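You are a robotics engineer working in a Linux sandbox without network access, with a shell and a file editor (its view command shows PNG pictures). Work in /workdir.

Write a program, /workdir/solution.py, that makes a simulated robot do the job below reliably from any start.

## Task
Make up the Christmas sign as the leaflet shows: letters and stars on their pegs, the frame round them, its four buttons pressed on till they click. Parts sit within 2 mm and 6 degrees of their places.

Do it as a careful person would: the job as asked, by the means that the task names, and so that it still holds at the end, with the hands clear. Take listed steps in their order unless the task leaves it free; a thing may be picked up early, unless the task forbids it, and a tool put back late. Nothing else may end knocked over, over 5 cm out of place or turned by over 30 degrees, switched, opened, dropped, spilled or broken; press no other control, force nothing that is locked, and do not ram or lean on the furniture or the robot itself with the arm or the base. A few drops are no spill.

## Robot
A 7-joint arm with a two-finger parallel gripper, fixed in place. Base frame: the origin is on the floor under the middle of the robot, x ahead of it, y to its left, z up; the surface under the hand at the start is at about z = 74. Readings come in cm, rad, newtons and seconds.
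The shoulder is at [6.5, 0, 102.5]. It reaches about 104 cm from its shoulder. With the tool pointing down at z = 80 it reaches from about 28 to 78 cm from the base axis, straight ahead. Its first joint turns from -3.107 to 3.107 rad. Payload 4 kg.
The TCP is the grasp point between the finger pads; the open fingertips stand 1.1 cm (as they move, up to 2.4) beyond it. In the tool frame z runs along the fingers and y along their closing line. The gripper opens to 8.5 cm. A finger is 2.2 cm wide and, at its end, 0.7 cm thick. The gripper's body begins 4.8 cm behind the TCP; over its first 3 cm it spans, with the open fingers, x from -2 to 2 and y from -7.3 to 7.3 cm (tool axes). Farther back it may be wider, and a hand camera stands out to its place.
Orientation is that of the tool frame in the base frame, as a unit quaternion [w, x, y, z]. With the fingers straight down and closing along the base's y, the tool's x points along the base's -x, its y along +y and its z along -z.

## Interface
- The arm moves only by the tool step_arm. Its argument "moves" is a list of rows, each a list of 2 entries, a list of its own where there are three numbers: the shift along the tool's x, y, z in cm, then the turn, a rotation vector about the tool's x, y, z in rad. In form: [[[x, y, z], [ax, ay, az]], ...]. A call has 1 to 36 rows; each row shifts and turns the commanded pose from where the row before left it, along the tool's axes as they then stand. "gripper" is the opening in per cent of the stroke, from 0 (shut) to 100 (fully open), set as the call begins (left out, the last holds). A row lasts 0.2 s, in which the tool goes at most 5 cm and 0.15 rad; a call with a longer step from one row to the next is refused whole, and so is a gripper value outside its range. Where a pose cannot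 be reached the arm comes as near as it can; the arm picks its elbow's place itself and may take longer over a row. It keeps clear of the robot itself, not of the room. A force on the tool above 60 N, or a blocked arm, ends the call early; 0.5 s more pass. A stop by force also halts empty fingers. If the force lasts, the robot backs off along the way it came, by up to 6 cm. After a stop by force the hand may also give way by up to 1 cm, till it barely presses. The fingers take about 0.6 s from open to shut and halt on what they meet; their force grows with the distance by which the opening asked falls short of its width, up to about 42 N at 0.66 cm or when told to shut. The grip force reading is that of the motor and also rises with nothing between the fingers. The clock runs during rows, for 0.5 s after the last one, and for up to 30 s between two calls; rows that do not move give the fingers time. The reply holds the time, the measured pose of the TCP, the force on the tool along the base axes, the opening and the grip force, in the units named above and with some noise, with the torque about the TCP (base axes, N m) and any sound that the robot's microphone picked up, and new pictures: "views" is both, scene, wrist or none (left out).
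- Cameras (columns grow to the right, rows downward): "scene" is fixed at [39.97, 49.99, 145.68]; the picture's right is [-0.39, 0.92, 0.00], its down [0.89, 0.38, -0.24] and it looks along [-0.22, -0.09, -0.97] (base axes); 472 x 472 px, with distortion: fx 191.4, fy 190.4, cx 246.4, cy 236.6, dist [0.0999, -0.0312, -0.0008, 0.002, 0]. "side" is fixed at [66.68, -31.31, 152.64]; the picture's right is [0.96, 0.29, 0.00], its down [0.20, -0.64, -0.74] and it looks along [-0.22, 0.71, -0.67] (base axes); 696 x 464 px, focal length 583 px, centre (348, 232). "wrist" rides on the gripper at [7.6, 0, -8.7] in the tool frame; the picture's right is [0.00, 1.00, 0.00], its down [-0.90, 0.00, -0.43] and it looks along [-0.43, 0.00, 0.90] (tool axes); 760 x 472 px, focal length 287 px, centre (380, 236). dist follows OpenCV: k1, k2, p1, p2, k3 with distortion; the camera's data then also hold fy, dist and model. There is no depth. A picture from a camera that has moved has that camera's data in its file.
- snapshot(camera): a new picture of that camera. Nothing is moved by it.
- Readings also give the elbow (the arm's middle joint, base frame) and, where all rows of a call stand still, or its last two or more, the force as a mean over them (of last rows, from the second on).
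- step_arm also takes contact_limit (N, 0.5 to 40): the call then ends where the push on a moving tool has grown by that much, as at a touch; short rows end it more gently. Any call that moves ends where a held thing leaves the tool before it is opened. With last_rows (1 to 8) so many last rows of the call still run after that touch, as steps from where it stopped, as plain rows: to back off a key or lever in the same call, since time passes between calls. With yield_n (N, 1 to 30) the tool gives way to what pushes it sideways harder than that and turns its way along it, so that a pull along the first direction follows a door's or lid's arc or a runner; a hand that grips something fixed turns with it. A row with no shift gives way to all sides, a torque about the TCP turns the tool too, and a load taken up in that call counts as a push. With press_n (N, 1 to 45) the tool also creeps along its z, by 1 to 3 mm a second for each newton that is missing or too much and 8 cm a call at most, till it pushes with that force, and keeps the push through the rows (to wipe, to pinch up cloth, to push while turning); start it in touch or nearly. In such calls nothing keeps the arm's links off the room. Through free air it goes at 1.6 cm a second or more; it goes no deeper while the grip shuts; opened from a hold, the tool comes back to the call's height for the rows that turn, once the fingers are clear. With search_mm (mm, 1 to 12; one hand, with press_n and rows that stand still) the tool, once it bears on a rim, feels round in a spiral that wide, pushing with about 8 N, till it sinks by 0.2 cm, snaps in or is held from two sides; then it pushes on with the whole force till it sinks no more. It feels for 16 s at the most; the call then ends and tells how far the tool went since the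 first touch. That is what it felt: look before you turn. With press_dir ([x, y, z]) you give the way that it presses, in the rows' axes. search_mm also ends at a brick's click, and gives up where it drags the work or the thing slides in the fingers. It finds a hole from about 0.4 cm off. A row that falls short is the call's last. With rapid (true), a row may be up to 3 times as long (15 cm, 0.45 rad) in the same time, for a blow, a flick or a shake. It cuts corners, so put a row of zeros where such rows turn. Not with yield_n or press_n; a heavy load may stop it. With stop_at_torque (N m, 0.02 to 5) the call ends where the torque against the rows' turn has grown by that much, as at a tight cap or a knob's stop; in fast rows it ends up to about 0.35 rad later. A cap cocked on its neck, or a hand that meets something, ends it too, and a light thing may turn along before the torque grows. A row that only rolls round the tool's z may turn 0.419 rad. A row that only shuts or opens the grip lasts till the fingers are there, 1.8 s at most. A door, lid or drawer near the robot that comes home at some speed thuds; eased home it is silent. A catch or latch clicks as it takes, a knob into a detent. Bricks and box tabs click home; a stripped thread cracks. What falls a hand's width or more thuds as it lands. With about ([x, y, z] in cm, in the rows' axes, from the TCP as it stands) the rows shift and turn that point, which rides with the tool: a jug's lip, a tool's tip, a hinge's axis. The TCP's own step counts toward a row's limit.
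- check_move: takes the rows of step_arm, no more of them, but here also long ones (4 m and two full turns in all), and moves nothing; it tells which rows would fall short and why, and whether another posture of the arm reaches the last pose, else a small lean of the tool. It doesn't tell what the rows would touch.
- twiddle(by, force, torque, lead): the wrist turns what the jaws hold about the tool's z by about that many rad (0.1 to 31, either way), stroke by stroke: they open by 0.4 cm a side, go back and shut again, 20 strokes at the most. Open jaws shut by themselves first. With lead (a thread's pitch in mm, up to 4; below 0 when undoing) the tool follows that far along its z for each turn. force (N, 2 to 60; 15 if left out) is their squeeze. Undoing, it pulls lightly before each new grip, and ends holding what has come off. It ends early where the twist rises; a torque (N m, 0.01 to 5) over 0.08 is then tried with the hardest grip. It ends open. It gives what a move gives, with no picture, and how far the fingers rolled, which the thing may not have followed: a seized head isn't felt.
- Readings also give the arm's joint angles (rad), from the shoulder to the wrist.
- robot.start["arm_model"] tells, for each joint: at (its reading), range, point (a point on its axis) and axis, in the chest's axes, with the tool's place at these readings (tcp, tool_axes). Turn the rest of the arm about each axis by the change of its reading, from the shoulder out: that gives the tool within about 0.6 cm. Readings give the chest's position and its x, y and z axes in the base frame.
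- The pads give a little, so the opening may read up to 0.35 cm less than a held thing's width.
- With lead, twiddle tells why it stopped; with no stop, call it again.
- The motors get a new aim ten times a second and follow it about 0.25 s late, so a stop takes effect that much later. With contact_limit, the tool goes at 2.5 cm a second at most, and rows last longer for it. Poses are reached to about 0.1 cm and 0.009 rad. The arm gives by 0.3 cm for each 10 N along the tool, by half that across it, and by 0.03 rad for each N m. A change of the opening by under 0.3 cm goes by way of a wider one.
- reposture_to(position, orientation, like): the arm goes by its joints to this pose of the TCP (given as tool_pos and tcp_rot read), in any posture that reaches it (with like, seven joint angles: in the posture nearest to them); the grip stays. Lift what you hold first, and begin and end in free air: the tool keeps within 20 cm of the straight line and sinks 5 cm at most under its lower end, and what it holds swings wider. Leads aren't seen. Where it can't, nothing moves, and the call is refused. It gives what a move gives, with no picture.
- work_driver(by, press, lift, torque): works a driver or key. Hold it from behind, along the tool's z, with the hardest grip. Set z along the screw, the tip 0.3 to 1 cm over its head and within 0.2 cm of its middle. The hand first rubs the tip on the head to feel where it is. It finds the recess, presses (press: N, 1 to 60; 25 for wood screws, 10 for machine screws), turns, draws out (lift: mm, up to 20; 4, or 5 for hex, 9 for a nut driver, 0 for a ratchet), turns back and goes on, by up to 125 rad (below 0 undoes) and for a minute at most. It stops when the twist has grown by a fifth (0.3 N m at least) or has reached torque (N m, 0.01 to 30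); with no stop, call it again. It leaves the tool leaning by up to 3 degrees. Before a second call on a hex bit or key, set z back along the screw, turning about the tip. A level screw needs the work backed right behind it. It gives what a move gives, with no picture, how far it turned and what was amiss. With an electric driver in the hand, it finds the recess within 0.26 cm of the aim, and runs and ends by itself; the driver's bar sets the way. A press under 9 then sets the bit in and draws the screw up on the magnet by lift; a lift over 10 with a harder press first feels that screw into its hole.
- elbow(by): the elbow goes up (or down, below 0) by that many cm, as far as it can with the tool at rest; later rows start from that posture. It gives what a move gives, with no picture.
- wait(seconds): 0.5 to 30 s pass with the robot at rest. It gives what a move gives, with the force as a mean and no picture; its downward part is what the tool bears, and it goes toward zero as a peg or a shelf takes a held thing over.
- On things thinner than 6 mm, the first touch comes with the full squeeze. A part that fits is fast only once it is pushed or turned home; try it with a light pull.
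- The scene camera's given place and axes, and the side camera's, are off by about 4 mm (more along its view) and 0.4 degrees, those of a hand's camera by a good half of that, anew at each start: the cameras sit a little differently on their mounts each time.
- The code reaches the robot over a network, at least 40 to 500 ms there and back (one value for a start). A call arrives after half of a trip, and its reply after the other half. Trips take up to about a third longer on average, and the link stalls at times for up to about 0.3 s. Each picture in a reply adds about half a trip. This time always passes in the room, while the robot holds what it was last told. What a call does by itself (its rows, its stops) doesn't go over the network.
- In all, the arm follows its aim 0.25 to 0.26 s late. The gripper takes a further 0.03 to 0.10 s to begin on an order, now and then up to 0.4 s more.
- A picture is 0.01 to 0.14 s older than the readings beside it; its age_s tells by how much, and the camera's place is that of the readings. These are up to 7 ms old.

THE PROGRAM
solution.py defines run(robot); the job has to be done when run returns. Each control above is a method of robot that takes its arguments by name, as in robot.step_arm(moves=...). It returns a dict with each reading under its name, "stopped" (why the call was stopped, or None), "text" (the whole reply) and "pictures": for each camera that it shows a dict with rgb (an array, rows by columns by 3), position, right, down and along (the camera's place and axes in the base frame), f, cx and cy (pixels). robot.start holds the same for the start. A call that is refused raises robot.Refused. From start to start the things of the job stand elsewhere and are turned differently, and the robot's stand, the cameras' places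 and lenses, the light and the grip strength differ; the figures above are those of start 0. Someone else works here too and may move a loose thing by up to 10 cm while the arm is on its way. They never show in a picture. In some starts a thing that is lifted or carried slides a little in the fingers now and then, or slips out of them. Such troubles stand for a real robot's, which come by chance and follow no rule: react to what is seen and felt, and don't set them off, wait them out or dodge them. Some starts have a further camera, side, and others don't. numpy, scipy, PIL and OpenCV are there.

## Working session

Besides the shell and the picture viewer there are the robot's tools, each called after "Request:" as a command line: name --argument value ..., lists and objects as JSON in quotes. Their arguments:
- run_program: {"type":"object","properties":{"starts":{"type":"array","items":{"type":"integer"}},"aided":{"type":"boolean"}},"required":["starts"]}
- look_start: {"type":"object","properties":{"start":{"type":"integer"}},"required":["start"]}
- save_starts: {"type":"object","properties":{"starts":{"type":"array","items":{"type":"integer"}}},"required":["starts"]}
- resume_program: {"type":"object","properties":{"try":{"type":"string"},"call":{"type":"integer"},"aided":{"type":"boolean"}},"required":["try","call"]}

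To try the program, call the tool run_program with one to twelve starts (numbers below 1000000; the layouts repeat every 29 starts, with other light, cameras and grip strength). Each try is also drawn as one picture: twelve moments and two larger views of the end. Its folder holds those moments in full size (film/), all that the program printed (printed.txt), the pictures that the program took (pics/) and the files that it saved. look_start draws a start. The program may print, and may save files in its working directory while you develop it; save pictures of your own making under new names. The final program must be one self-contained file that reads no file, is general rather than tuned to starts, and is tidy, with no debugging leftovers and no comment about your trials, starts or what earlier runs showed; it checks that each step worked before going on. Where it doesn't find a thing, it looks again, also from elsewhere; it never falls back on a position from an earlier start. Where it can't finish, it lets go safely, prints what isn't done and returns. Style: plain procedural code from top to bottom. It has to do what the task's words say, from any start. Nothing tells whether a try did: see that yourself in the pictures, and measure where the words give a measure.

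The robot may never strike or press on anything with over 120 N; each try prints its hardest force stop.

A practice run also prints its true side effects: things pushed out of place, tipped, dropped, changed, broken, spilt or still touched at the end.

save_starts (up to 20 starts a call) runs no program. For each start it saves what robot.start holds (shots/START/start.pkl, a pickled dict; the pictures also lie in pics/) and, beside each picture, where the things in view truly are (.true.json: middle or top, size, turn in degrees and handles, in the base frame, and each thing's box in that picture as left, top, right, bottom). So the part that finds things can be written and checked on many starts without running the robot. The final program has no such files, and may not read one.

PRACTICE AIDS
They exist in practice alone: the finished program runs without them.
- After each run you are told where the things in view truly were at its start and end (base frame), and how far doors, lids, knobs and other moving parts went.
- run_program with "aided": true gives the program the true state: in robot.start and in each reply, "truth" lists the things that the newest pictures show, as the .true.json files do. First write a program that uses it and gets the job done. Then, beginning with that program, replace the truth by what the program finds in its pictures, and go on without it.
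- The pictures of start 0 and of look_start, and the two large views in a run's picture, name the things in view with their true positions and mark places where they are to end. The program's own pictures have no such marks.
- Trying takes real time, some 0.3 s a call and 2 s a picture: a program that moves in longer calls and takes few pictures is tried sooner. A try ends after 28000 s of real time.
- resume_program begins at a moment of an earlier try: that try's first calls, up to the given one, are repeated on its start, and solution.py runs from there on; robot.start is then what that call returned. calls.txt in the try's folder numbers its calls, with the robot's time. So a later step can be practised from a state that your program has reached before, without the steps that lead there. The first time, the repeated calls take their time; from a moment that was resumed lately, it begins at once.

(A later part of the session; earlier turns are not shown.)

```bash
cd /workdir && cat src/40_find.py src/45_plan.py
```

```text
# ---------------------------------------------------------------- finding things in a picture

# How far a fit may shift a part along its x, y, z and turn it about them.
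LYING = np.array([1.0, 1.0, 0.0, 0.0, 0.0, 0.3])
FALLEN = np.array([1.0, 1.0, 0.7, 0.2, 0.2, 0.3])
SEATED = np.array([0.05, 0.05, 0.5, 0.03, 0.03, 0.03])
GRIPPED = np.array([0.1, 0.1, 0.02, 0.004, 0.004, 0.05])
SLID = np.array([0.5, 0.1, 0.5, 0.02, 0.2, 0.1])


def part_guesses(view, part, centre, half, floor, count):
    """Where such a part may lie flat at this height, by its colour and outline."""
    shape, white = part.shape, part.colour == "white"
    cell = 0.25 if shape.radius > 5 else 0.16
    level = floor + (shape.height if white else shape.height / 2)
    image, clear, places = from_above(view, view.maps[part.colour], centre, half + shape.radius, level, cell)
    if white:
        plain = from_above(view, view.maps["plain"], centre, half + shape.radius, level, cell)[0]
        image = np.minimum(local_contrast(image, clear, 1.2 / cell), 2 * plain - 1) / 1.5

    def pattern(points):
        distance = outline_distance(shape, points)
        ends = 1 + 4.0 * (shape.radius > 5) * (np.abs(points[..., 0]) > shape.radius - 1.0)
        return ends * (1.0 * (distance < -0.1) - ((distance > 0.15) & (distance < (0.6 if white else 1.0))))

    period = 2 * np.pi / shape.turns if shape.turns else 0.01
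    yaws = np.arange(0, period, 0.45 / shape.radius)
    guesses = match_turned(image * clear, places, cell, pattern, shape.radius + 1.2, yaws, 0.3, count)
    return [shifted(guess, (floor - level) * UP) for guess in guesses]


def over_board(job, pose):
    return outline_distance(SHAPES["board"], carry(inverse(job.board), pose[:3, 3])) < 0.0


def find_parts(job, view, part):
    """Parts of this kind that lie flat on the table, each with its match."""
    found = []
    for guess in part_guesses(view, part, view.camera[:3, 3], 36, job.table, 6):
        if leaflet_hides(job, view, guess[:3, 3]) or over_board(job, guess):
            continue
        pose, match, in_sight = fit_part([view], part, guess, LYING)
        ends = project(view, carry(pose, part.shape.hull[np.abs(part.shape.hull[:, 0]) > part.shape.radius - 0.3]))
        if match > 0.7 and in_sight > 0.7 and (part.shape.radius < 5 or pick(view.clear, ends).mean() > 0.9):
            found.append((match, pose))
    return found


def overlap(shape, pose, other_shape, other_pose):
    """Whether two sightings claim the same spot."""
    return min(outline_distance(shape, carry(inverse(pose), other_pose[:3, 3])),
               outline_distance(other_shape, carry(inverse(other_pose), pose[:3, 3])),
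               np.linalg.norm((pose - other_pose)[:2, 3]) - 1.2) < 0.2


def accounted_for(job, part, pose):
    """Whether a sighting is only one of the parts that are known already."""
    known = [(other, other.pose) for other in job.loose] + [(p, job.board @ p.pose) for p in job.places if p.filled]
    face = carry(pose, part.shape.face)
    return any((outline_distance(other.shape, carry(inverse(at), face)) < 0.35).mean() > 0.6
               for other, at in known if other.colour == part.colour)


def ways_to_lie(job, eye, kind, guess):
    """The shapes, poses and freedoms with which a part seen at a guess may lie, on the table or on other things."""
    sight = (eye - guess[:3, 3]) / (eye[2] - guess[2, 3])
    for floor, freedom in ((0.0, LYING), (0.8, FALLEN), (BOARD_SIZE[2], LYING), (2.6, FALLEN)):
        pose = shifted(guess, sight * (job.table + floor - guess[2, 3]))
        below = carry(pose, SHAPES[kind].edge @ np.eye(2, 3)) - (floor - 0.5) * UP
        if clearance(job, below) < 0.8 if floor else not over_board(job, pose):
            yield SHAPES[kind], pose, freedom
            turns = 2 if SHAPES[kind].turns else 8
            for shape, turn in product(TIPPED[kind], np.arange(turns) * 2 * np.pi / turns):
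                yield shape, pose @ flat_pose(0, 0, 0, turn), freedom


def find_stray(job, views, place, centre, half):
    """The best sighting round a centre of a further part for this place, however it lies, or None."""
    best, guesses = None, []
    for view in views:
        for guess in part_guesses(view, place, centre, half, job.table + 1.0, 6):
            if (leaflet_hides(job, view, guess[:3, 3]) or accounted_for(job, place, guess)
                    or any(np.linalg.norm((guess - other)[:3, 3]) < 0.7 for other in guesses)):
                continue
            guesses.append(guess)
            for shape, start, freedom in ways_to_lie(job, view.camera[:3, 3], place.kind, guess):
                part = SimpleNamespace(kind=place.kind, colour=place.colour, shape=shape, fresh=True)
                part.pose, match, in_sight = fit_part(views, part, start, freedom, (7, 4, 2))
                part.rating = match - 0.06 * (freedom is FALLEN) - 0.02 * (shape.righting is not None)
                if DEV.get('verbose'): print('      ', ([SHAPES[place.kind]] + TIPPED[place.kind]).index(shape) if 0 else shape.height, start[:3, 3].round(1), part.pose[:3, 3].round(1), round(yaw_of(part.pose), 2), round(slope_of(part.pose), 2), round(part.rating, 2), round(in_sight, 2))  #DBG
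                if (in_sight > 0.6 and part.rating > (0.5 if best is None else best.rating)
                        and carry(part.pose, shape.hull)[:, 2].min() > job.table - 0.4
                        and not accounted_for(job, part, part.pose)):
                    best = part
    return best


def leaflet_hides(job, view, point):
    if job.leaflet is None:
        return False
    sight = np.linspace(point, view.camera[:3, 3], 60)
    return leaflet_distance(job, sight).min() < 0.0


def leaflet_distance(job, points):
    """How far points are from the leaflet with its stand."""
    x, y, z = np.moveaxis(carry(inverse(job.leaflet), points), -1, 0)
    before = z * np.sin(LEAFLET_LEAN) - y * np.cos(LEAFLET_LEAN)
    above = z - LEAFLET_SIZE[1] * np.cos(LEAFLET_LEAN)
    return np.maximum.reduce([before, above, np.abs(x) - LEAFLET_SIZE[0] / 2, y - 20.0])


def find_leaflet(job, view):
    """The pose of the middle of the leaflet's lower edge, with y away from its reader, or None."""
    azimuth = azimuth_of(job.board[:3, 3])
    centre = job.board[:3, 3] * (1, 1, 0) + 18 * heading(azimuth) + job.table * UP
    steps = np.arange(-26.0, 26.1, 1.3)
    shifts = np.array([pose_of(centre + (x, y, 0)) for x, y in product(steps, steps)])
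    turns = np.array([flat_pose(0, 0, 0, azimuth - np.pi / 2 + turn) for turn in np.arange(-1.1, 1.11, 0.08)])
    poses = (shifts[:, None] @ turns[None]).reshape(-1, 4, 4)
    soft = SimpleNamespace(**{**vars(view), "maps": {"white": cv2.GaussianBlur(view.maps["white"], (0, 0), 3) / 4}})
    for guess in best_guesses(soft, LEAFLET, "white", poses, 1.1, 5):
        pose, (edges,) = fit_edges([view], guess, lambda eye: LEAFLET, "white", LYING, (9, 6, 4, 2))
        if (np.abs(edge_gaps(view, pose, edges)) < 1.6).sum() > 0.7 * len(edges.points):
            return pose
    return None


def past_hand(job, view):
    """Where the picture shows neither the hand nor the part in it."""
    mask = view.clear.copy()
    if job.held is not None:
        cover(view, mask, carry(view.tool @ job.held.in_hand, job.held.shape.hull[::3]))
    return mask


def bare_board(job, view, board):
    """Where the picture shows the gingham: not behind the hand or the parts on the board."""
    mask = past_hand(job, view)
    for place in job.places:
        if place.filled:
            cover(view, mask, carry(board @ place.pose, place.shape.hull[::3]))
    return mask


def board_marks(job, view, board):
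    """How many of the pegs and parts on the board are in sight, and how many of them show where they should."""
    mask, bare, results = past_hand(job, view), bare_board(job, view, board), []
    cloth = project(view, carry(board, GINGHAM[0][::5]))
    cloth = pick(view.maps["warmth"], cloth[pick(bare, cloth) > 0])
    for place in job.places:
        if place.filled and place.shape.radius < 5:
            if pick(mask, project(view, carry(board @ place.pose, place.shape.face))).mean() > 0.6:
                results.append(face_colour(masked(view, mask), place, board @ place.pose) > 0.75)
        elif not place.filled and place.shape.radius < 5 and len(cloth):
            feet, height = pegs_of(place)
            pixels = project(view, carry(board, feet + (height - 0.3) * UP))
            shown = pick(mask if place.kind == "button" else bare, pixels) > 0
            results += list(pick(view.maps["warmth"], pixels[shown]) > np.median(cloth) + 0.07)
    return len(results), sum(results)


def fit_board(job, view, guess, reaches=(6, 3, 2), loose=1.0):
    """The board's pose near a first guess as this picture has it, with its edges; None if it isn't there."""
    freedom = np.array([1.0, 1.0, 0.03 * loose, 0.001 * loose, 0.001 * loose, 0.1])
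    bare = masked(view, bare_board(job, view, guess))
    board, (edges,) = fit_edges([bare], guess, lambda eye: GINGHAM, "white", freedom, reaches)
    in_sight, shown = board_marks(job, view, board)
    print('   board fit', edges.good.sum(), edges.visible.sum(), 'marks', shown, in_sight)  #DBG
    needed = 0.4 * (in_sight - 1) if apart(guess, board)[0] < 0.3 else max(0.7 * in_sight, 2)
    if edges.good.sum() < max(25, 0.6 * edges.visible.sum()) or shown < needed:
        return None
    return SimpleNamespace(pose=board, edges=edges, marks=shown, in_sight=in_sight)


def find_gingham(job, view, centre, half):
    """Searches the picture round a centre for the gingham. The pose may be off by some squares or a half turn."""
    cell, level, mask = 0.25, job.table + BOARD_SIZE[2], past_hand(job, view)
    image, _, places = from_above(view, view.maps["white"], centre, half + 15, level, cell)
    plain = from_above(view, view.maps["plain"] * mask, centre, half + 15, level, cell)[0]

    def pattern(points):
        x, y = points[..., 0] + BOARD_SIZE[0] / 2, BOARD_SIZE[1] / 2 - points[..., 1]
        inside = (x > 0) & (x < BOARD_SIZE[0]) & (y > 0) & (y < BOARD_SIZE[1])
        return inside * (np.sin(np.pi * x / CHECK) + np.sin(np.pi * y / CHECK))

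    image = local_contrast(image, plain, 1.5 / cell) * plain
    for guess in match_turned(image, places, cell, pattern, 17.0, np.arange(0, np.pi, 0.045), 0.12, 1):
        pose, (edges,) = fit_edges([masked(view, mask)], shifted(guess, -BOARD_SIZE[2] * UP), lambda eye: GINGHAM,
                                   "white", np.array([1.0, 1.0, 0.3, 0.01, 0.01, 0.1]), (4, 2))
        if edges.good.sum() > 80:
            return pose
    return None


def find_board(job, view, centre, half):
    """Finds the gingham, and tells by the pegs and parts on it just where and which way round the board lies."""
    guess = find_gingham(job, view, centre, half)
    if guess is None:
        return None
    half_turn = flat_pose(23 * CHECK - BOARD_SIZE[0], BOARD_SIZE[1] - 15 * CHECK, 0, np.pi)
    poses = [way @ pose_of((2 * CHECK * i, 2 * CHECK * j, 0)) for way in (guess, guess @ half_turn)
             for i, j in product(range(-3, 4), range(-3, 4))]
    fitted = fit_board(job, view, max(poses, key=lambda pose: board_marks(job, view, pose)[1]), (3, 2), loose=10)
    return fitted if fitted is not None and fitted.marks >= max(5, 0.7 * fitted.in_sight) else None


def laid_flat(job, pose):
    return flat_pose(pose[0, 3], pose[1, 3], job.table, yaw_of(pose))


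def note_clutter(job, view):
    """Strikes from the map of unknown things all cells where this picture shows bare table."""
    smooth = cv2.GaussianBlur(view.maps["white"], (0, 0), 1.2)
    busy = (np.hypot(*np.gradient(smooth)) > 0.15) | (view.maps["plain"] < 0.5)
    busy = cv2.morphologyEx(busy.astype(np.uint8), cv2.MORPH_CLOSE, np.ones((13, 13), np.uint8))
    bare = cv2.dilate(1 - busy, np.ones((7, 7), np.uint8)) * view.clear
    job.clutter = job.clutter[pick(bare, project(view, job.clutter)) == 0]


# ---------------------------------------------------------------- choosing grips

TILTS = (0.0, 0.12, 0.24, -0.15, 0.36, -0.3, 0.48, 0.6, 0.7, 0.8, 0.9)
HOVER = 0.9                     # a part is measured this high over its pegs


def holds_of(part, tilt):
    """The ways to hold a part: the middle between the pads, the side of the camera, the width and a cost."""
    kind, quarter = part.kind, np.pi / 2
    if part.shape.righting is not None:
        offsets, width = ((0.0,), 1.6) if kind == "button" else ((0.0, 2.5, -2.5, 5.0, -5.0), THICK)
        return [(x, 0.0, yaw, width, 0.1 * abs(x)) for x in offsets for yaw in (0.0, np.pi)]
    if kind == "H":
        return ([(0.0, y, yaw, 4.2, 0.15 * abs(y)) for y in (0.0, 1.4, -1.4) for yaw in (quarter, -quarter)]
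                + [(x, 0.0, yaw, 5.0, 0.25) for x in (1.45, -1.45) for yaw in (0.0, np.pi)])
    if kind == "O":
        return [(0.0, 0.0, k * quarter, 4.2 if k % 2 else 5.0, 0.0) for k in range(4)]
    if kind == "star":
        # An upright pad lies between two points; a tilted one would ride up on them, so it takes one point.
        offset, side, width = (0.31, quarter, 4.18) if abs(tilt) < 0.2 else (0.74, 0.0, 4.55)
        return [(*(offset * heading(point)[:2]), point + side + turn, width, 0.0)
                for point in quarter + np.arange(5) * 2 * np.pi / 5 for turn in (0.0, np.pi)]
    if kind == "button":
        return [(0.0, 0.0, yaw, 1.6, 0.0) for yaw in np.arange(16) * np.pi / 8]
    # A strip is held so that the camera has one of its holes in sight.
    offsets = (3.7, 4.4, 5.1, 5.8, 6.5, 8.0) if kind == "long strip" else (0.0, 0.8, 1.6, 2.8, 4.2)
    return [(x * np.cos(yaw), 0.0, yaw, 1.8, 0.05 * x) for x in offsets for yaw in (0.0, np.pi)]


def grip_pose(part, hold, tilt):
    """The tool in the part's frame, with what the pads touch centred on the hold."""
    x, y, yaw, width, _ = hold
    if part.shape.righting is None:
        tip_gap = 0.35 if part.kind == "button" else 0.25
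    else:
        tip_gap = 0.25 if part.kind == "button" else 1.05
    pad = np.array(list(product(np.linspace(-1.1, 1.1, 23), [0.0], finger_tip(width) - np.linspace(0, 2, 21))))
    pad = carry(tool_pose((0, 0, 0), 0.0, tilt), pad)
    height = tip_gap - pad[:, 2].min()
    touching = pad[pad[:, 2] + height < max(THICK - 0.1, tip_gap + 0.7), 0]
    return tool_pose((x, y, height) - (touching.min() + touching.max()) / 2 * heading(yaw), yaw, tilt)


def things_about(job, but=None):
    """The shape and pose of everything of the kit that lies about."""
    things = [(SHAPES["board"], job.board)] + [(p.shape, job.board @ p.pose) for p in job.places if p.filled]
    return things + [(part.shape, part.pose) for part in job.loose if part is not but]


def clearance(job, points, floor=0.0, but=None):
    """How far the points stay from the pegs and from the kit's things that stand above a floor."""
    least, middle = 9.0, points.mean(axis=0)
    spread = np.linalg.norm(points[:, :2] - middle[:2], axis=1).max() + 3.0
    for shape, pose in things_about(job, but):
        if pose[2, 3] + shape.height > floor + 0.1 and np.linalg.norm((pose[:3, 3] - middle)[:2]) < shape.radius + spread:
            least = min(least, solid_distance(shape, carry(inverse(pose), points)).min())
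    offsets = carry(inverse(job.board), points)[:, None] - job.peg_tops
    return min(least, np.maximum(np.linalg.norm(offsets[..., :2], axis=2) - 0.27, offsets[..., 2]).min())


def crowding(job, tool, opening, floor, but=None):
    """A cost for the nearness of the hand to other things: 0 with room to spare, over 3 where it would touch."""
    fingers, body = carry(tool, finger_points(opening)), carry(tool, body_points(opening))
    room = clearance(job, fingers, floor, but)
    cost = 12 * max(0.3 - min(room, fingers[:, 2].min() - job.table + 0.15), 0) + 0.8 * max(0.7 - room, 0)
    cost += 5 * max(1.0 - min(clearance(job, body), body[:, 2].min() - job.table), 0)
    if job.leaflet is not None:
        cost += 3 * max(2.0 - leaflet_distance(job, np.r_[fingers, body]).min(), 0)
    return cost + clutter_under(job, np.r_[fingers[::3], body[body[:, 2] < job.table + 4.5]])


def clutter_under(job, points):
    """A cost for the unknown things that stand under these points."""
    near = job.clutter[np.linalg.norm((job.clutter - points.mean(axis=0))[:, :2], axis=1) < 16]
    return min(0.3 * (np.linalg.norm(near[:, None, :2] - points[:, :2], axis=2) < 0.45).any(axis=1).sum(), 3.0)


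def entry_height(place):
    """How far above its seat a part meets its pegs."""
    return BOARD_SIZE[2] + pegs_of(place)[1] - place.pose[2, 3] - faces_at(place.shape, np.array(99.0))[0]


def within_reach(tool, rise):
    return reachable(tool) and reachable(shifted(tool, rise * UP))


def seated_tool(job, place, turn, in_hand):
    """The tool's pose that seats a part at its place, or None. A strip leans a little where it's too far else."""
    seat = job.board @ place.pose @ flat_pose(0, 0, 0, turn)
    for lean in (0.0, 0.03, -0.03, 0.06, -0.06, 0.09, -0.09, 0.12, -0.12) if place.shape.radius > 5 else (0.0,):
        middle = pose_of((0, 0, np.mean(place.shape.tab[1:])))
        tool = shifted(seat, 0.9 * abs(lean) * UP) @ middle @ pose_of(turn=(lean, 0, 0)) @ inverse(in_hand @ middle)
        if within_reach(tool, entry_height(place) + HOVER):
            return tool, abs(lean)
    return None, 0.0


def best_seating(job, place, in_hand, width):
    """The cost and the turn of the best way round to set a part on its place with this grip."""
    options = [(np.inf, 0.0)]
    turns = place.shape.turns or 16
    for turn in np.arange(turns) * 2 * np.pi / turns:
        tool, lean = seated_tool(job, place, turn, in_hand)
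        if tool is not None:
            sight = outline_distance(SHAPES["board"], carry(inverse(job.board) @ tool, (5.0, 0.0, 0.0)))
            cost = 8 * lean + strain(tool) + 0.12 * max(sight + 2, 0)
            if cost < min(options)[0]:
                options.append((cost + crowding(job, tool, width + 0.5, (job.board @ place.pose)[2, 3]), turn))
    return min(options)


def plan_grip(job, part, place):
    """The best grip that takes this part from where it lies to the place (or just up, with no place), or None."""
    best = None
    choices = [(hold, tilt) for tilt in TILTS for hold in holds_of(part, tilt)]
    for hold, tilt in sorted(choices, key=lambda choice: choice[0][4] + 2 * abs(choice[1])):
        cost = hold[4] + 2 * abs(tilt) + 10 * max(0.8 - part.rating, 0)
        if best is not None and cost > best.cost:
            break
        grip = grip_pose(part, hold, tilt)
        tool = part.pose @ grip
        if not within_reach(tool, 3.5):
            continue
        tightness, opening = min((extra + crowding(job, tool, hold[3] + play, 0.0, part), hold[3] + play)
                                 for play, extra in ((0.7, 0.0), (0.35, 0.7)))
        cost += strain(tool) + tightness
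        cost += 2.5 * sum(abs(tool[:3, 1] @ failed[:3, 1]) > 0.95 and apart(tool, failed)[0] < 1.2
                          for failed in job.failed_grips)
        if part.shape.righting is not None:
            cost += 2 if -0.56 < tool_angles(part.shape.righting @ grip)[1] < 0.92 else 8
        elif place is not None and (best is None or cost < best.cost):
            cost += best_seating(job, place, inverse(grip), hold[3])[0]
        if cost < (np.inf if best is None else best.cost):
            best = SimpleNamespace(cost=cost, part=part, grip=grip, width=hold[3], opening=opening)
    return best


def parts_for(job, place):
    return [part for part in job.loose if (part.kind, part.colour) == (place.kind, place.colour)]


def plan_for(job, place, just_up=False):
    plans = [plan_grip(job, part, None if just_up else place) for part in parts_for(job, place)]
    return min((plan for plan in plans if plan is not None), key=lambda plan: plan.cost, default=None)


def pair_cost(job, first, second):
    """What it costs to fill two places in this order; the first part is in the fingers' way for the second."""
    plans = [plan_for(job, first)]
    first.filled = True
    plans.append(plan_for(job, second))
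    first.filled = False
    return sum(30.0 if plan is None else plan.cost for plan in plans)
```

```bash
cd /workdir && cat src/50_move.py src/60_survey.py
```

```text
# ---------------------------------------------------------------- moving the arm

class Trouble(Exception):
    """A step didn't work out as planned."""


def note_reply(job, reply):
    w, x, y, z = reply["tcp_rot"]
    job.reply = reply
    job.tool = pose_of(reply["tool_pos"], Rotation.from_quat([x, y, z, w]).as_rotvec())
    job.opening = reply["opening"]
    job.force = np.array(reply.get("mean force", reply["contact_force"]))
    job.sounds += str(reply.get("heard") or "")
    if reply.get("heard"): print('   heard', DEV['n'], reply["heard"])  #DBG


def line_to(start, goal, step):
    """Evenly spaced poses on the straight way to the goal."""
    turn = turn_of(inverse(start) @ goal)
    shift = goal[:3, 3] - start[:3, 3]
    count = int(np.ceil(max(np.linalg.norm(shift) / step, np.linalg.norm(turn) / 0.13, 1e-6)))
    return [shifted(start @ pose_of(turn=turn * k / count), shift * k / count) for k in range(1, count + 1)]


def send(job, poses, rest=0, opening=None, picture=False, **options):
    """Takes the tool through the poses and lets it rest for some rows. Tells whether it got there."""
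    poses = list(poses)
    poses += [poses[-1] if poses else job.aim] * rest
    if opening is not None:
        options["gripper"] = float(np.clip(100 * opening / STROKE, 0, 100))
    while poses:
        batch, poses = poses[:36], poses[36:]
        steps = [inverse(a) @ b for a, b in zip([job.aim] + batch, batch)]
        rows = [[step[:3, 3].round(5).tolist(), turn_of(step).round(6).tolist()] for step in steps]
        views = "wrist" if picture and not poses else "none"
        note_reply(job, job.robot.step_arm(moves=rows, views=views, **options))
        options.pop("gripper", None)
        stopped = bool(job.reply["stopped"]) or "out of reach" in job.reply["text"]
        if stopped: print('   stop', DEV['n'], str(job.reply["stopped"])[:90], "out of reach" in job.reply["text"], np.round(job.reply["contact_force"], 1))  #DBG
        follow_aim(job, batch)
        if job.held is not None and job.opening < 0.4:
            job.lost_at, job.held = carry(job.tool, job.held.in_hand[:3, 3]), None
            raise Trouble("the part slipped out of the fingers")
        if stopped:
            return False
    return True


def follow_aim(job, poses):
    """Keeps track of the commanded pose, which the rows start from and the readings don't tell."""
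    stopped = job.reply["stopped"] or ""
    if "on the row's line" in stopped:
        way = [pose for a, b in zip([job.aim] + poses, poses) for pose in line_to(a, b, 0.03)]
        job.aim = min(way, key=lambda pose: np.linalg.norm((pose - job.tool)[:3, 3]))
    else:
        job.aim = job.tool.copy() if stopped else poses[-1]
    distance, angle = apart(job.aim, job.tool)
    if np.linalg.norm(job.force) < 2.5 and np.linalg.norm(job.reply["torque"]) < 0.15:
        if angle > 0.016 or distance > 0.5: print('   resync', DEV['n'], round(distance, 2), round(angle, 3))  #DBG
        if angle > 0.016:
            job.aim = job.tool.copy()
        elif distance > 0.25:
            job.aim = shifted(job.aim, (job.tool - job.aim)[:3, 3] * (1 - 0.25 / distance))


def take_view(job):
    """The newest hand camera picture with what is needed to measure in it."""
    if "wrist" not in job.reply.get("pictures", {}):
        note_reply(job, job.robot.snapshot(camera="wrist"))
    return make_view(job.reply["pictures"]["wrist"], job.tool, job.mount, job.opening)


def polar_of(pose):
    radius = np.linalg.norm((pose[:3, 3] - SHOULDER)[:2])
    return np.array([azimuth_of(pose[:3, 3]), radius, pose[2, 3], spin_of(pose), *tool_angles(pose)[1:]])


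def pose_from_polar(polar):
    """The pose for these polar figures, drawn in towards the robot where it would be out of reach."""
    azimuth, radius, height, spin, tilt, roll = polar
    position = SHOULDER * (1, 1, 0) + radius * heading(azimuth) + height * UP
    pose = tool_pose(position, azimuth + spin, tilt, roll)
    for _ in range(4):
        excess = np.linalg.norm(wrist_of(pose) - SHOULDER) - REACH
        pose = shifted(pose, -max(excess, 0) * heading(azimuth))
    return pose


def in_reach(pose):
    return pose_from_polar(polar_of(pose))


def polar_path(corners, step):
    """Poses along an arc round the robot from one set of polar figures to the next."""
    poses = []
    for a, b in zip(corners, corners[1:]):
        change = b - a
        length = np.linalg.norm([change[0] * max(a[1], b[1]), change[1], change[2]])
        turn = np.linalg.norm([change[0] + change[3], change[4], change[5]])
        count = int(np.ceil(max(length / step, turn / (0.03 * step), 1e-6)))
        poses += [pose_from_polar(a + change * k / count) for k in range(1, count + 1)]
    return poses


def in_short_steps(start, poses):
    return [pose for a, b in zip([start] + poses, poses) for pose in line_to(a, b, 4.8)]


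def look_pose(spot, height, spin=0.0, tilt=0.3):
    """The tool pose that puts the camera at this height straight over a spot of the table."""
    pose = tool_pose((0, 0, 0), azimuth_of(spot) + spin, tilt)
    polar = polar_of(shifted(pose, np.array([spot[0], spot[1], TABLE + height]) - carry(pose, CAMERA_PLACE)))
    polar[1] = max(polar[1], 28.0)
    return pose_from_polar(polar)


def take_posture(job, goal):
    """Brings the arm by its joints to these angles in short legs, leaving out any that the robot refuses."""
    now = np.array(job.reply["joint angles"])
    for joints in np.linspace(now, goal, int(np.abs(now - goal).max() / 0.8) + 2)[1:]:
        pose = tool_at(joints)
        x, y, z, w = Rotation.from_matrix(pose[:3, :3]).as_quat()
        with suppress(job.robot.Refused):
            note_reply(job, job.robot.reposture_to(position=pose[:3, 3].tolist(), orientation=[w, x, y, z],
                                                   like=joints.tolist()))
        print('   leg', DEV['n'], joints.round(2), np.abs(job.reply["joint angles"] - joints).max().round(1), job.tool[:3, 3].round(1))  #DBG
    job.aim = job.tool.copy()


def unwind(job):
    """Lifts the hand over everything on the table and takes an easy posture there, by way of an upright upper arm."""
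    rise(job, max(job.table + 34 - job.aim[2, 3], 0), step=4.0)
    azimuth, joints = np.clip(azimuth_of(job.tool[:3, 3]), *FREE_SECTOR), job.reply["joint angles"]
    take_posture(job, [min(joints[0], joints[2] + FREE_SECTOR[1]), 0.0, joints[2], 1.8, *joints[4:]])
    take_posture(job, [azimuth, 0.3, 0.0, 1.45, 0.0, 1.1, 0.0])


def has_flipped(job):
    joints = job.reply["joint angles"]
    return joints[5] < 0 or abs(joints[0] - posture_for(job.tool)[0]) > 1.4


def hand_points(job):
    """Points on the hand and on what it holds, in the tool's frame."""
    points = np.r_[finger_points(job.opening)[::3], body_points(job.opening)]
    return points if job.held is None else np.r_[points, carry(job.held.in_hand, job.held.shape.hull[::6])]


def room_on(job, path):
    """How far the hand stays from the leaflet and from the robot's column along a path."""
    points = np.concatenate([carry(pose, hand_points(job)) for pose in path])
    room = np.linalg.norm(points[points[:, 2] < 100, :2], axis=1).min(initial=99.0) - 12.0
    return room if job.leaflet is None else min(room, leaflet_distance(job, points).min())


def droop_of(shape):
    """How far a part's end may sink when it swings in the fingers."""
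    return 0.14 * shape.radius if shape.radius > 5 else 0.0


def way_round(job, start, end, detour, spun, most_tilt):
    """Up to a height that clears the table's things, round the robot, and down to the end.

    spun is how much of its spin the hand has made when it sets out and when it arrives.
    """
    corners = start + (end - start) * np.array([[0.0], [0.15], [0.85], [1.0]])
    corners[1:3, 3] = start[3] + (end[3] - start[3]) * np.array(spun)
    corners[1:3, 4] = np.minimum(corners[1:3, 4], most_tilt)
    lowest = min((hand_points(job) @ pose_from_polar(corner)[2, :3]).min() for corner in corners)
    height, step = (CLEAR_HEIGHT, 4.0) if job.held is None else (CLEAR_HEIGHT + droop_of(job.held.shape), 2.2)
    corners[:, 2] = np.maximum(corners[:, 2], job.table + height - lowest)
    corners[1:3, 1:3] += detour
    return polar_path([start, *corners, end], step)


def way_to(job, goal):
    """A way to the goal that leaves room round the hand and keeps the joints from flipping."""
    distance, angle = apart(job.aim, goal)
    if distance < 4.0 and angle < 0.15 and np.linalg.norm((goal - job.aim)[:2, 3]) < 0.8:
        return line_to(job.aim, goal, 1.5)
    room = min(2.5, room_on(job, [job.aim, goal]) - 0.2)
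    risk = max(flip_risk(job.aim), flip_risk(goal)) + 0.1
    swings = [((0.15, 0.85), 1.0), ((1.0, 1.0), 1.0), ((0.0, 0.0), 1.0), ((0.0, 1.0), 0.3), ((0.0, 1.0), 0.0)]
    options = []
    for detour, swing in product([(0, 0), (-6, 0), (6, 0), (-12, 4), (-12, 14)], swings):
        path = way_round(job, polar_of(job.aim), polar_of(goal), detour, *swing)
        cost = 5 * max(room - room_on(job, path), 0) + max(max(map(flip_risk, path)) - risk, 0)
        options.append((cost, len(options), path))
        if cost == 0:
            break
    if len(options) > 1: print('   way', DEV['n'], min(options)[1], round(min(options)[0], 2), round(options[0][0], 2))  #DBG
    return min(options)[2]


def raise_elbow(job):
    if abs(job.reply["joint angles"][2]) > 0.6:
        note_reply(job, job.robot.elbow(by=20))
        print('   elbow', job.reply["joint angles"], apart(job.aim, job.tool))  #DBG


def head_for(job, goal, opening):
    """Takes the tool through free air to the goal, unwinding the arm if need be. Tells whether it got there."""
    for attempt in range(3):
        if attempt:
            print('   unwind', DEV['n'], arrived, job.reply["joint angles"], polar_of(job.tool).round(2))  #DBG
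            unwind(job)
        raise_elbow(job)
        arrived = send(job, in_short_steps(job.aim, way_to(job, goal)), rest=3, opening=opening, picture=True)
        if arrived and (attempt or job.held is not None or not has_flipped(job)):
            return True
    return False


def look_from(job, pose):
    """A picture from this pose, or from as near to it as the arm gets."""
    head_for(job, pose, STROKE if job.held is None else None)
    return take_view(job)


def travel(job, goal, opening=None):
    if not head_for(job, goal, opening):
        raise Trouble("the arm can't get there")


def go_straight(job, goal, step, **options):
    return send(job, line_to(job.aim, goal, step), **options)


def rise(job, height, way=UP, step=1.0, **options):
    """Lifts the tool along a straight way, as far as it reaches."""
    return go_straight(job, in_reach(shifted(job.aim, height * way)), step, **options)


def lower(job, depth, step, limit):
    """Lowers the tool till it's that much deeper or pushes with the limit."""
    return go_straight(job, shifted(job.aim, -depth * UP), step, rest=1, contact_limit=limit)


def step_to(job, goal, point, step=1.0, **options):
    """Turns the tool as the goal stands and puts a point of its frame where the goal has it, allowing for
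    what the arm is off by now. Gives what the point is off by afterwards."""
    go_straight(job, shifted(goal, carry(job.aim, point) - carry(job.tool, point)), step, rest=2, **options)
    return carry(job.tool, point) - carry(goal, point)


def settle_at(job, goal, point, tolerance=0.07):
    """Steps to the goal through free air till the point is there."""
    for _ in range(4):
        gap = step_to(job, goal, point, contact_limit=8)
        print('   settle', np.abs(gap[:2]).max().round(3), gap[2].round(2))  #DBG
        if job.reply["stopped"]:
            raise Trouble("the hand met something")
        if np.linalg.norm(gap * (1, 1, 0.6)) < tolerance:
            return


# ---------------------------------------------------------------- looking round

def look_at_board(job, spot):
    """Looks for the board from close above a spot, and notes where it lies."""
    for height, back in ((31, 5), (34, -4)):
        view = look_from(job, look_pose(spot - back * heading(azimuth_of(spot)), height))
        fitted = find_board(job, view, spot, 16)
        if fitted is not None:
            job.board = laid_flat(job, fitted.pose)
            print('   board', job.board[:3, 3].round(2), np.degrees(yaw_of(job.board)).round(1))  #DBG
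            return True
    return False


def locate_board(job):
    """Finds the board where it was last seen, or else by looking all round from high up."""
    if job.board is not None and look_at_board(job, job.board[:3, 3]):
        return
    azimuth = azimuth_of(job.tool[:3, 3])
    for turn in (0.0, -0.8, 0.8, 1.6, -1.6, -2.4, 2.4, 0.0):
        if abs(azimuth + turn) < 2.6:
            view = look_from(job, look_pose(SHOULDER + 50 * heading(azimuth + turn), 44))
            guess = find_gingham(job, view, view.camera[:3, 3], 45)
            if guess is not None and look_at_board(job, guess[:3, 3]):
                return
    raise Trouble("the board is nowhere to be seen")


def adjust_mount(job, sightings):
    """The camera's mount and the board's pose that best explain all sightings, and the pixels left over."""
    def model(x):
        return job.mount @ pose_of(x[:3], x[3:6] / 20), job.board @ flat_pose(*x[6:9], x[9] / 20)

    def gaps(x):
        mount, board = model(x)
        for view, _ in sightings:
            view.camera = view.tool @ mount
        return np.concatenate([edge_gaps(view, board, edges) for view, edges in sightings])

    rough = least_squares(gaps, np.zeros(10), loss="soft_l1")
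    result = least_squares(gaps, rough.x, loss="cauchy", f_scale=0.5)
    print('   calibration', result.x.round(3), [round(float(np.median(np.abs(edge_gaps(v, model(result.x)[1], e)))), 2) for v, e in sightings])  #DBG
    return *model(result.x), max(np.median(np.abs(edge_gaps(view, model(result.x)[1], edges))) for view, edges in sightings)


def calibrate(job):
    """Finds how the camera really sits on the hand, and the table's height, from five views of the gingham."""
    for _ in range(4):
        locate_board(job)
        azimuth, sightings = azimuth_of(job.board[:3, 3]), []
        for height, spin, tilt in ((22, -1.57, 0.4), (19, -1.57, -0.15), (20, 0, 0.1), (19, 1.57, -0.15), (22, 1.57, 0.4)):
            spot = job.board[:3, 3] - 4 * heading(azimuth) + 12 * (0.4 - tilt) * heading(azimuth + spin)
            view = look_from(job, look_pose(spot, height, spin, tilt))
            fitted = fit_board(job, view, job.board, (12, 6, 3, 2), loose=10)
            if fitted is None:
                break
            sightings.append((view, fitted.edges))
        else:
            mount, board, left_over = adjust_mount(job, sightings)
            if left_over < 0.6:
                job.mount, job.board, job.table = mount, board, board[2, 3]
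                return
    raise Trouble("the camera could not be calibrated")


def survey_spots(job):
    """Where to look for parts: behind, beside and before the board, and then farther out."""
    middle, across, away = job.board[:3, 3], job.board[:3, 0], job.board[:3, 1]
    away = away * np.sign(away @ (middle - SHOULDER))
    offsets = [(0, 8), (26, 8), (26, -13), (0, -15), (-26, -13), (-26, 8),
               (-40, 18), (-48, -8), (-12, -26), (12, -26), (48, -8), (40, 18), (13, 0), (-13, 0)]
    return [middle + x * across + y * away for x, y in offsets]


def note_parts(job, view, kinds):
    """Adds to the known loose parts those of these kinds that the picture shows."""
    for kind, colour in kinds:
        part = SimpleNamespace(kind=kind, colour=colour, shape=SHAPES[kind], fresh=False)
        for match, pose in find_parts(job, view, part):
            rating = match - 0.001 * np.linalg.norm(pose[:3, 3] - view.camera[:3, 3])
            rivals = [known for known in job.loose if known.colour == colour
                      and overlap(part.shape, pose, known.shape, known.pose)]
            if all(known.rating < rating for known in rivals):
                job.loose = [known for known in job.loose if not any(known is rival for rival in rivals)]
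                job.loose.append(SimpleNamespace(**vars(part), pose=pose, rating=rating))


def missing_kinds(job):
    open_places = [place for place in job.places if not place.filled]
    kinds = [(place.kind, place.colour) for place in open_places]
    return sorted({kind for kind, place in zip(kinds, open_places) if len(parts_for(job, place)) < kinds.count(kind)})


def survey(job):
    """Finds the leaflet, the loose parts, and where other things stand on the table."""
    steps = np.arange(-55.0, 55.0, 0.4)
    job.clutter = job.board[:3, 3] + np.array(list(product(steps, steps, [0.0])))
    kinds = missing_kinds(job)
    for count, spot in enumerate(survey_spots(job)):
        if count >= 6 and not missing_kinds(job) and job.leaflet is not None:
            break
        view = look_from(job, look_pose(spot, 40))
        if job.leaflet is None:
            job.leaflet = find_leaflet(job, view)
        note_parts(job, view, kinds if count < 6 else missing_kinds(job))
        note_clutter(job, view)
    for shape, pose in things_about(job):
        job.clutter = job.clutter[outline_distance(shape, carry(inverse(pose), job.clutter)) > (1.7 if shape.radius > 5 else 1.0)]
    job.spots = [part.pose for part in job.loose]
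    print('survey', count, 'missing', missing_kinds(job), 'loose', len(job.loose), 'leaflet', job.leaflet is not None, 'clutter', len(job.clutter))  #DBG


def close_views(job, spot, radius):
    """Two pictures of a spot from different sides."""
    views = []
    for spin in sorted((-0.9, 0.9), key=lambda spin: abs(spin - spin_of(job.aim))):
        poses = [look_pose(spot + (0.2 - tilt) * height * heading(azimuth_of(spot) + spin), height, spin, tilt)
                 for height in np.arange(21 + radius, 43, 3.0) for tilt in (0.45, 0.2, 0.0)]
        best = min(poses, key=lambda pose: 5 * max(2.5 - room_on(job, [pose]), 0) + flip_risk(pose))
        views.append(look_from(job, best))
    return views


def look_closely(job, place, spot):
    """Looks for a further part for this place round a spot, and notes it."""
    DEV['tag'] = 'search'  #DBG
    views = close_views(job, spot, place.shape.radius)
    if outline_distance(SHAPES["board"], carry(inverse(job.board), spot)) < 5:
        check_board(job, views)
    part = find_stray(job, views, place, spot, 14)
    if part is not None: print('   found', DEV['n'], part.shape.righting is not None and part.shape.height, part.pose[:3, 3].round(2), round(slope_of(part.pose), 2), round(part.rating, 2))  #DBG
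    if part is not None: DEV.setdefault('fits', []).extend([(DEV['n'], part.shape, part.pose, 0), (DEV['n'] - 1, part.shape, part.pose, 0)])  #DBG
    if part is not None and part.rating > 0.6:
        job.loose.append(part)
        return True
    return False


def check_board(job, views):
    """Corrects the board's pose by these pictures, or finds it anew if it has been moved."""
    fits = [fitted for fitted in (fit_board(job, view, job.board) for view in views) if fitted is not None]
    if fits:
        job.board = laid_flat(job, max(fits, key=lambda fitted: fitted.edges.good.sum()).pose)
    else:
        locate_board(job)


def search_for(job, place, near):
    """Looks for a part that isn't where it was: first round a spot, then all over the table."""
    if near is not None and look_closely(job, place, near):
        return
    middle = job.board[:3, 3] if near is None else near
    for spot in sorted(survey_spots(job), key=lambda spot: np.linalg.norm(spot - middle)):
        view = look_from(job, look_pose(spot, 40))
        part = find_stray(job, [view], place, view.camera[:3, 3], 30)
        if part is not None and look_closely(job, place, part.pose[:3, 3]):
            return
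```

```bash
cd /workdir && cat src/70_work.py
```

```text
# ---------------------------------------------------------------- picking up and laying down

def forget(job, part):
    job.loose = [other for other in job.loose if other is not part]


def lose(job, part, why):
    forget(job, part)
    job.lost_at = part.pose[:3, 3]
    raise Trouble(why)


def look_again(job, plan):
    """Looks at the part from just over the grip and corrects its pose."""
    part = plan.part
    DEV['tag'] = 'pregrasp'  #DBG
    travel(job, in_reach(shifted(part.pose @ plan.grip, 3.5 * UP)), plan.opening)
    view = take_view(job)
    pose, match, _ = fit_part([view], part, part.pose, LYING, (10, 6, 3, 2))
    print('   pregrasp', DEV['n'], round(match, 2), np.round(apart(pose, part.pose), 3))  #DBG
    DEV.setdefault('fits', []).append((DEV['n'], part.shape, pose, 0))  #DBG
    fresh, part.fresh = part.fresh, False
    if match < (0.42 if apart(pose, part.pose)[0] < 0.1 else 0.62):
        if fresh and face_colour(view, part, part.pose) > 0.7:
            return
        lose(job, part, "the part isn't where it was")
    if not part.shape.turns:
        pose = pose @ flat_pose(0, 0, 0, yaw_of(inverse(pose) @ part.pose))
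    moved, part.pose = apart(pose, part.pose), pose
    if moved[0] > 0.6 or moved[1] > 0.2:
        raise Trouble("the part lies otherwise than it seemed")


def pick_up(job, plan):
    """Grips the part and lifts it."""
    look_again(job, plan)
    part, goal = plan.part, plan.part.pose @ plan.grip
    job.failed_grips.append(goal)
    settle_at(job, shifted(goal, 1.8 * UP), (0, 0, 0), tolerance=0.12)
    if step_to(job, goal, (0, 0, 0), 0.45, contact_limit=6)[2] > 0.5:
        raise Trouble("a finger met something beside the part")
    send(job, [], rest=3, opening=0.0)
    print('   grip', job.opening, plan.width, job.reply["grip_force"], np.round(job.force, 1), np.round(apart(goal, job.tool), 3))  #DBG
    if abs(job.opening - plan.width + 0.1) > 0.45:
        send(job, [], rest=3, opening=max(job.opening + 0.6, plan.opening))
        lose(job, part, "the fingers didn't close on the part")
    job.failed_grips.pop()
    forget(job, part)
    in_hand = inverse(plan.grip)
    in_hand[::2, 3] = (inverse(job.tool) @ part.pose)[::2, 3]
    job.held = SimpleNamespace(kind=part.kind, colour=part.colour, shape=part.shape, in_hand=in_hand,
                               sure=slope_of(part.pose) < 0.01, misses=0)
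    rise(job, 2.5)
    if 'after_pick' in DEV: DEV['after_pick'](job)  #DBG


def look_in_hand(job, view):
    """Measures how the part sits between the fingers; it may have slid or swung there."""
    held, view = job.held, masked(view, view.in_picture)
    upright = inverse(tool_pose((0, 0, 0), 0, tool_angles(view.tool)[1]))
    pivot, guess = view.tool @ pose_of((0, 0, finger_tip(job.opening) - 0.5)) @ upright, view.tool @ held.in_hand
    pose, match, _ = fit_part([view], held, guess, GRIPPED, (6, 3, 2), pivot)
    starts = [pose]
    if match < 0.8:
        slides = product(np.arange(-1.5, 1.6, 0.15), np.arange(-1.2, 0.7, 0.2), np.arange(-0.6, 0.61, 0.1))
        poses = pivot @ np.array([pose_of((x, 0, z), (0, swing, 0)) for x, z, swing in slides]) @ inverse(pivot) @ guess
        edges = seen_edges(held.shape, held.colour, carry(inverse(guess), view.camera[:3, 3]))
        starts += list(best_guesses(view, edges, held.colour, poses, 0.12, 3))
    slid, slid_match, _ = max((fit_part([view], held, start, SLID, (6, 3, 2), pivot) for start in starts),
                              key=lambda fit: fit[1])
    d = inverse(guess) @ pose; e = inverse(guess) @ slid  #DBG
    print('   in hand', DEV['n'], round(match, 2), d[:3, 3].round(2), turn_of(d).round(3), '| free', round(slid_match, 2), e[:3, 3].round(2), turn_of(e).round(3))  #DBG
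    if slid_match > match + 0.1 or not held.sure:
        pose, match = slid, slid_match
    DEV.setdefault('fits', []).append((DEV['n'], held.shape, pose, 0))  #DBG
    if match > 0.4:
        held.in_hand, held.sure = inverse(view.tool) @ pose, True
    return match > 0.4


def let_go(job, play, way):
    """Opens the fingers by some play and draws them off along a way."""
    job.held = None
    send(job, [], rest=3, opening=job.opening + play)
    rise(job, 3.0, way, rest=2, picture=True)


def put_down(job):
    """Lays the held part on a free spot of the table, well within reach; one that had tipped over is set up."""
    held, options = job.held, []
    lies = [(0.0, np.eye(4))] if held.shape.righting is None else [(0.0, held.shape.righting), (8.0, np.eye(4))]
    spots = job.spots + [shifted(a, (b - a)[:3, 3] / 2) for a, b in zip(job.spots, job.spots[3:])]
    for spot, yaw, (cost, lie) in product(spots, np.arange(12) * np.pi / 6, lies):
        pose = spot @ flat_pose(0, 0, 0, yaw) @ lie
        tool, hull = pose @ inverse(held.in_hand), carry(pose, held.shape.hull[::3])
        lift = job.table - min(hull[:, 2].min(), carry(tool, finger_points(job.opening + 0.5))[:, 2].min() - 0.1)
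        tool = shifted(tool, lift * UP)
        if within_reach(tool, 3.5):
            cost += 2 * max(2.5 - clearance(job, hull), 0) + strain(tool) + clutter_under(job, hull)
            cost += 0.05 * abs(np.linalg.norm((spot[:3, 3] - SHOULDER)[:2]) - 55)
            if not options or cost < min(options)[0]:
                options.append((cost + crowding(job, tool, job.opening + 0.5, 0.0), len(options), tool))
    if not options:
        raise Trouble("there's no place to lay the part down")
    goal = min(options)[2]
    print('   put down', DEV['n'], round(min(options)[0], 1), goal[:3, 3].round(1), np.round(tool_angles(goal), 2))  #DBG
    travel(job, shifted(goal, 3.0 * UP))
    step_to(job, goal, (0, 0, 0), 0.3, contact_limit=4)
    job.lost_at = carry(job.tool, held.in_hand[:3, 3])
    let_go(job, 0.5, -job.tool[:3, 2])


# ---------------------------------------------------------------- mounting

# Where a hole is tried beside the measured place after each miss.
FEELING = 0.11 * np.array([(0, 0, 0), (0, 0, 0), (1, 0, 0), (-1, 0, 0), (0, 1, 0), (0, -1, 0)])


def line_up(job, place):
    """Holds the part over its place and measures both in one picture. Gives the tool's pose that seats it."""
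    for leeway in (droop_of(place.shape), 0.0, 0.0, 0.0, 0.0):
        cost, turn = best_seating(job, place, job.held.in_hand, job.opening)
        if cost > 8:
            return None
        goal = seated_tool(job, place, turn, job.held.in_hand)[0]
        DEV['tag'] = 'hover'  #DBG
        travel(job, in_reach(shifted(goal, (entry_height(place) + HOVER + leeway) * UP)))
        view = take_view(job)
        if not look_in_hand(job, view):
            return None
        fitted = fit_board(job, view, job.board)
        if fitted is None:
            rise(job, 3.0)
            locate_board(job)
            continue
        d = inverse(job.board @ place.pose) @ fitted.pose @ place.pose  #DBG
        print('   board off', d[:3, 3].round(3), turn_of(d).round(4))  #DBG
        job.board = laid_flat(job, fitted.pose)
        seat = seated_tool(job, place, turn, job.held.in_hand)[0]
        if not leeway and seat is not None and apart(seat, goal)[0] < 0.6 and apart(seat, goal)[1] < 0.07:
            return seat
    return None


def miss(job, why):
    job.held.misses += 1
    raise Trouble(why)


def poke(job, goal, point):
    """One step down that puts a hole on its peg. Tells how hard the part then bears on something, less what
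    friction explains."""
    gap = step_to(job, goal, point)
    print('   poke', DEV['n'], gap.round(2), job.force.round(1), np.round(job.reply["torque"], 2))  #DBG
    return job.force[2] - 0.5 * np.linalg.norm(job.force[:2])


def thread_strip(job, goal, entry):
    """Gets a strip's two holes on their posts, the one farther from the hand first. Further down, each end
    in turn is eased past the strip that lies under it."""
    holes = carry(job.held.in_hand, np.c_[job.held.shape.holes, [0.0, 0.0]])
    near, far = sorted(holes, key=np.linalg.norm)
    way = carry(goal, near) - carry(goal, far)

    def slanted(far_height, near_height, along=0.0):
        slant = pose_of(carry(goal, far), (near_height - far_height) * np.cross(way, UP) / (way @ way))
        return shifted(slant @ pose_of(-carry(goal, far)) @ goal, far_height * UP + along * unit(way))

    def load_on_far_end():
        twist = 100 * np.array(job.reply["torque"]) - np.cross(job.tool[:3, :3] @ near, job.force)
        return twist @ np.cross(UP, way) / (way @ way)

    settle_at(job, slanted(entry + 0.3, entry + 1.2), far)
    unloaded = load_on_far_end()
    poke(job, slanted(entry - 0.45, entry + 0.45), far)
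    print('   far end', round(load_on_far_end() - unloaded, 2), round(np.linalg.norm(job.force[:2]), 1))  #DBG
    if load_on_far_end() - unloaded > 0.7 + 0.4 * np.linalg.norm(job.force[:2]):
        miss(job, "the strip's far end missed its post")
    step_to(job, slanted(entry - 0.6, entry + 0.3), near)
    if poke(job, slanted(entry - 0.75, entry - 0.35), near) > 3:
        miss(job, "the strip's near end missed its post")
    if job.held.shape.tab[1] > 0:
        step_to(job, slanted(0.25, 0.85, 0.13), near, 0.3, contact_limit=12)
        print('   ledge', job.force.round(1), round(load_on_far_end() - unloaded, 2))  #DBG
        step_to(job, slanted(0.2, 0.8, -0.13), near)
        poke(job, slanted(0.15, 0.3, -0.13), near)
    step_to(job, goal, near, 0.35, contact_limit=10)
    print('   far end at last', round(load_on_far_end() - unloaded, 2), job.force.round(1))  #DBG


def clicked(job):
    return "snap" in job.sounds.split("pop")[-1]


def click_home(job):
    """Pushes a button on in small steps till it clicks, and takes the push off again."""
    for _ in range(5):
        if clicked(job) or job.force[2] > 22 or not lower(job, 0.2, 0.1, 15):
            break
    print('   click', repr(job.sounds), np.round(job.force, 1))  #DBG
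    if job.force[2] > 4:
        rise(job, 0.03 * job.force[2])


def set_on_pegs(job, place, goal):
    """Lowers the held part onto its pegs, lets go, and makes sure that it sits."""
    goal = shifted(goal, FEELING[job.held.misses])
    entry, middle = entry_height(place), job.held.in_hand[:3, 3]
    DEV['tag'] = 'insert'  #DBG
    job.sounds = ""
    if place.kind.endswith("strip"):
        thread_strip(job, goal, entry)
    else:
        settle_at(job, shifted(goal, (entry + 0.27) * UP), middle)
        if poke(job, shifted(goal, (entry - 0.35) * UP), middle) > 3:
            miss(job, "the part missed its pegs")
        step_to(job, goal, middle, 0.25, contact_limit=10)
    print('   insert', not job.reply["stopped"], (job.tool - goal)[:3, 3].round(2), np.round(job.force, 1), np.round(job.reply["torque"], 2), job.opening)  #DBG
    if job.tool[2, 3] - goal[2, 3] > (0.55 if place.kind == "button" else 0.33):
        miss(job, "the part didn't go down on its pegs")
    if place.kind == "button":
        click_home(job)
    DEV['tag'] = 'verify'  #DBG
    let_go(job, 0.7, UP)
    if not (sits(job, [take_view(job)], place) or clicked(job) or inspect(job, place)):
        job.lost_at = (job.board @ place.pose)[:3, 3]
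        raise Trouble("the part doesn't sit in its place")
    if place.kind == "button" and not clicked(job):
        press_button(job, place)


def sits(job, views, place):
    """Whether the pictures show the part seated in its place."""
    seat = job.board @ place.pose
    pose, match, _ = fit_part(views, place, seat, SEATED, (6, 3, 2))
    d = inverse(seat) @ pose  #DBG
    print('   verify', DEV['n'], round(match, 2), d[:3, 3].round(2), turn_of(d).round(3))  #DBG
    DEV.setdefault('fits', []).append((DEV['n'], place.shape, pose, 0))  #DBG
    return match > 0.55 and np.abs(carry(pose, place.shape.face) - carry(seat, place.shape.face)).max() < 0.4


def inspect(job, place):
    """Takes a second look at a place, from two sides."""
    views = close_views(job, (job.board @ place.pose)[:3, 3], place.shape.radius)
    check_board(job, views)
    return sits(job, views, place)


def press_button(job, place):
    """Presses a button that sits on its post with the shut fingertips till it clicks."""
    top = carry(job.board @ place.pose, place.shape.height * UP)
    poses = [tool_pose((0, 0, 0), azimuth_of(top), tilt) for tilt in (0.0, 0.1, 0.2, 0.3)]
    poses = [shifted(pose, top - carry(pose, (0, 0, finger_tip(0.0)))) for pose in poses]
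    goal = next((pose for pose in poses if within_reach(pose, 2.5)), poses[-1])
    travel(job, shifted(goal, 2.5 * UP), 0.0)
    settle_at(job, shifted(goal, 1.2 * UP), (0, 0, 0), tolerance=0.12)
    lower(job, 1.3, 0.15, 12)
    click_home(job)
    rise(job, 3.0)
    if not clicked(job):
        job.lost_at = top
        raise Trouble("the button didn't click")


# ---------------------------------------------------------------- the job

ATTEMPTS = 20


def fetch(job, place):
    """Finds a part for the place and picks it up; where no grip will seat it, any grip is taken."""
    if job.lost_at is not None or not parts_for(job, place):
        near, job.lost_at = job.lost_at, None
        search_for(job, place, near)
    plan = plan_for(job, place) or plan_for(job, place, just_up=True)
    if plan is None:
        job.vain_searches += 1
        raise Trouble("no such part is in sight and within reach")
    print(place.colour, place.kind, 't', job.reply['t'], 'cost', round(plan.cost, 1), 'grip', plan.grip[:3, 3].round(1), np.round(tool_angles(plan.grip), 2), np.round(job.reply["joint angles"], 1))  #DBG
    pick_up(job, plan)


def fill(job, place):
    """Puts a part in its place, trying anew whenever a step goes wrong."""
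    job.vain_searches = 0
    for _ in range(ATTEMPTS):
        try:
            if job.held is None:
                fetch(job, place)
            fit_to_mount = job.held.shape.righting is None and job.held.misses < len(FEELING)
            goal = line_up(job, place) if fit_to_mount else None
            if goal is None:
                put_down(job)
                continue
            set_on_pegs(job, place, goal)
            place.filled = True
            return
        except Trouble as trouble:
            print(f"{place.colour} {place.kind}: {trouble}")
            back_off(job)
        if job.vain_searches == 2:
            break
    raise Trouble(f"The {place.colour} {place.kind} could not be mounted.")


def back_off(job):
    """Takes the hand, with what it holds, straight up off the pegs."""
    try:
        if job.tool[2, 3] < job.table + 10:
            rise(job, 2.4)
    except Trouble as trouble:
        print(trouble)


def empty_places(job, places, spot, radius):
    """Those of the places round a spot in which neither of two pictures shows the part."""
    DEV['tag'] = 'final'  #DBG
    views = close_views(job, spot, radius)
    check_board(job, views)
    print('   final', [round(max(face_colour(view, p, job.board @ p.pose) for view in views), 2) for p in places])  #DBG
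    return [place for place in places if max(face_colour(view, place, job.board @ place.pose) for view in views) < 0.6]


def check_sign(job):
    """Looks the finished sign over and puts back what has come off."""
    for place in empty_places(job, job.places, job.board[:3, 3], 12):
        spot = (job.board @ place.pose)[:3, 3]
        if empty_places(job, [place], spot, place.shape.radius):
            place.filled, job.lost_at = False, spot
            fill(job, place)


def make_sign(job, steps):
    if has_flipped(job) or abs(job.reply["joint angles"][2]) > 0.6 or abs(spin_of(job.tool)) > 2.3:
        unwind(job)
    rise(job, max(TABLE + 33 - job.aim[2, 3], 0), step=4.0, opening=STROKE)
    calibrate(job)
    survey(job)
    for step in steps:
        if step[0].kind == "H" and pair_cost(job, *step[::-1]) + 0.7 < pair_cost(job, *step):
            step.reverse()
        for place in step:
            fill(job, place)
    check_sign(job)


def stand_clear(job):
    """Lays down what is still held and takes the hand up."""
    try:
        if job.held is not None:
            put_down(job)
        rise(job, max(job.table + 20 - job.aim[2, 3], 0), step=3.0)
    except (Trouble, job.robot.Refused) as trouble:
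        print(trouble)


def run(robot):
    steps = board_places()
    places = [place for step in steps for place in step]
    job = SimpleNamespace(robot=robot, mount=nominal_mount(), table=TABLE, board=None, leaflet=None, held=None,
                          places=places, loose=[], spots=[], failed_grips=[], lost_at=None, sounds="",
                          peg_tops=np.concatenate([feet + height * UP for feet, height in map(pegs_of, places)]))
    DEV['job'] = job  #DBG
    note_reply(job, robot.start)
    job.aim = job.tool.copy()
    try:
        make_sign(job, steps)
    except (Trouble, robot.Refused) as trouble:
        print(trouble)
    stand_clear(job)
    undone = [f"{place.colour} {place.kind}" for place in places if not place.filled]
    print("Not done: " + ", ".join(undone) if undone else "The sign is made up.")
```

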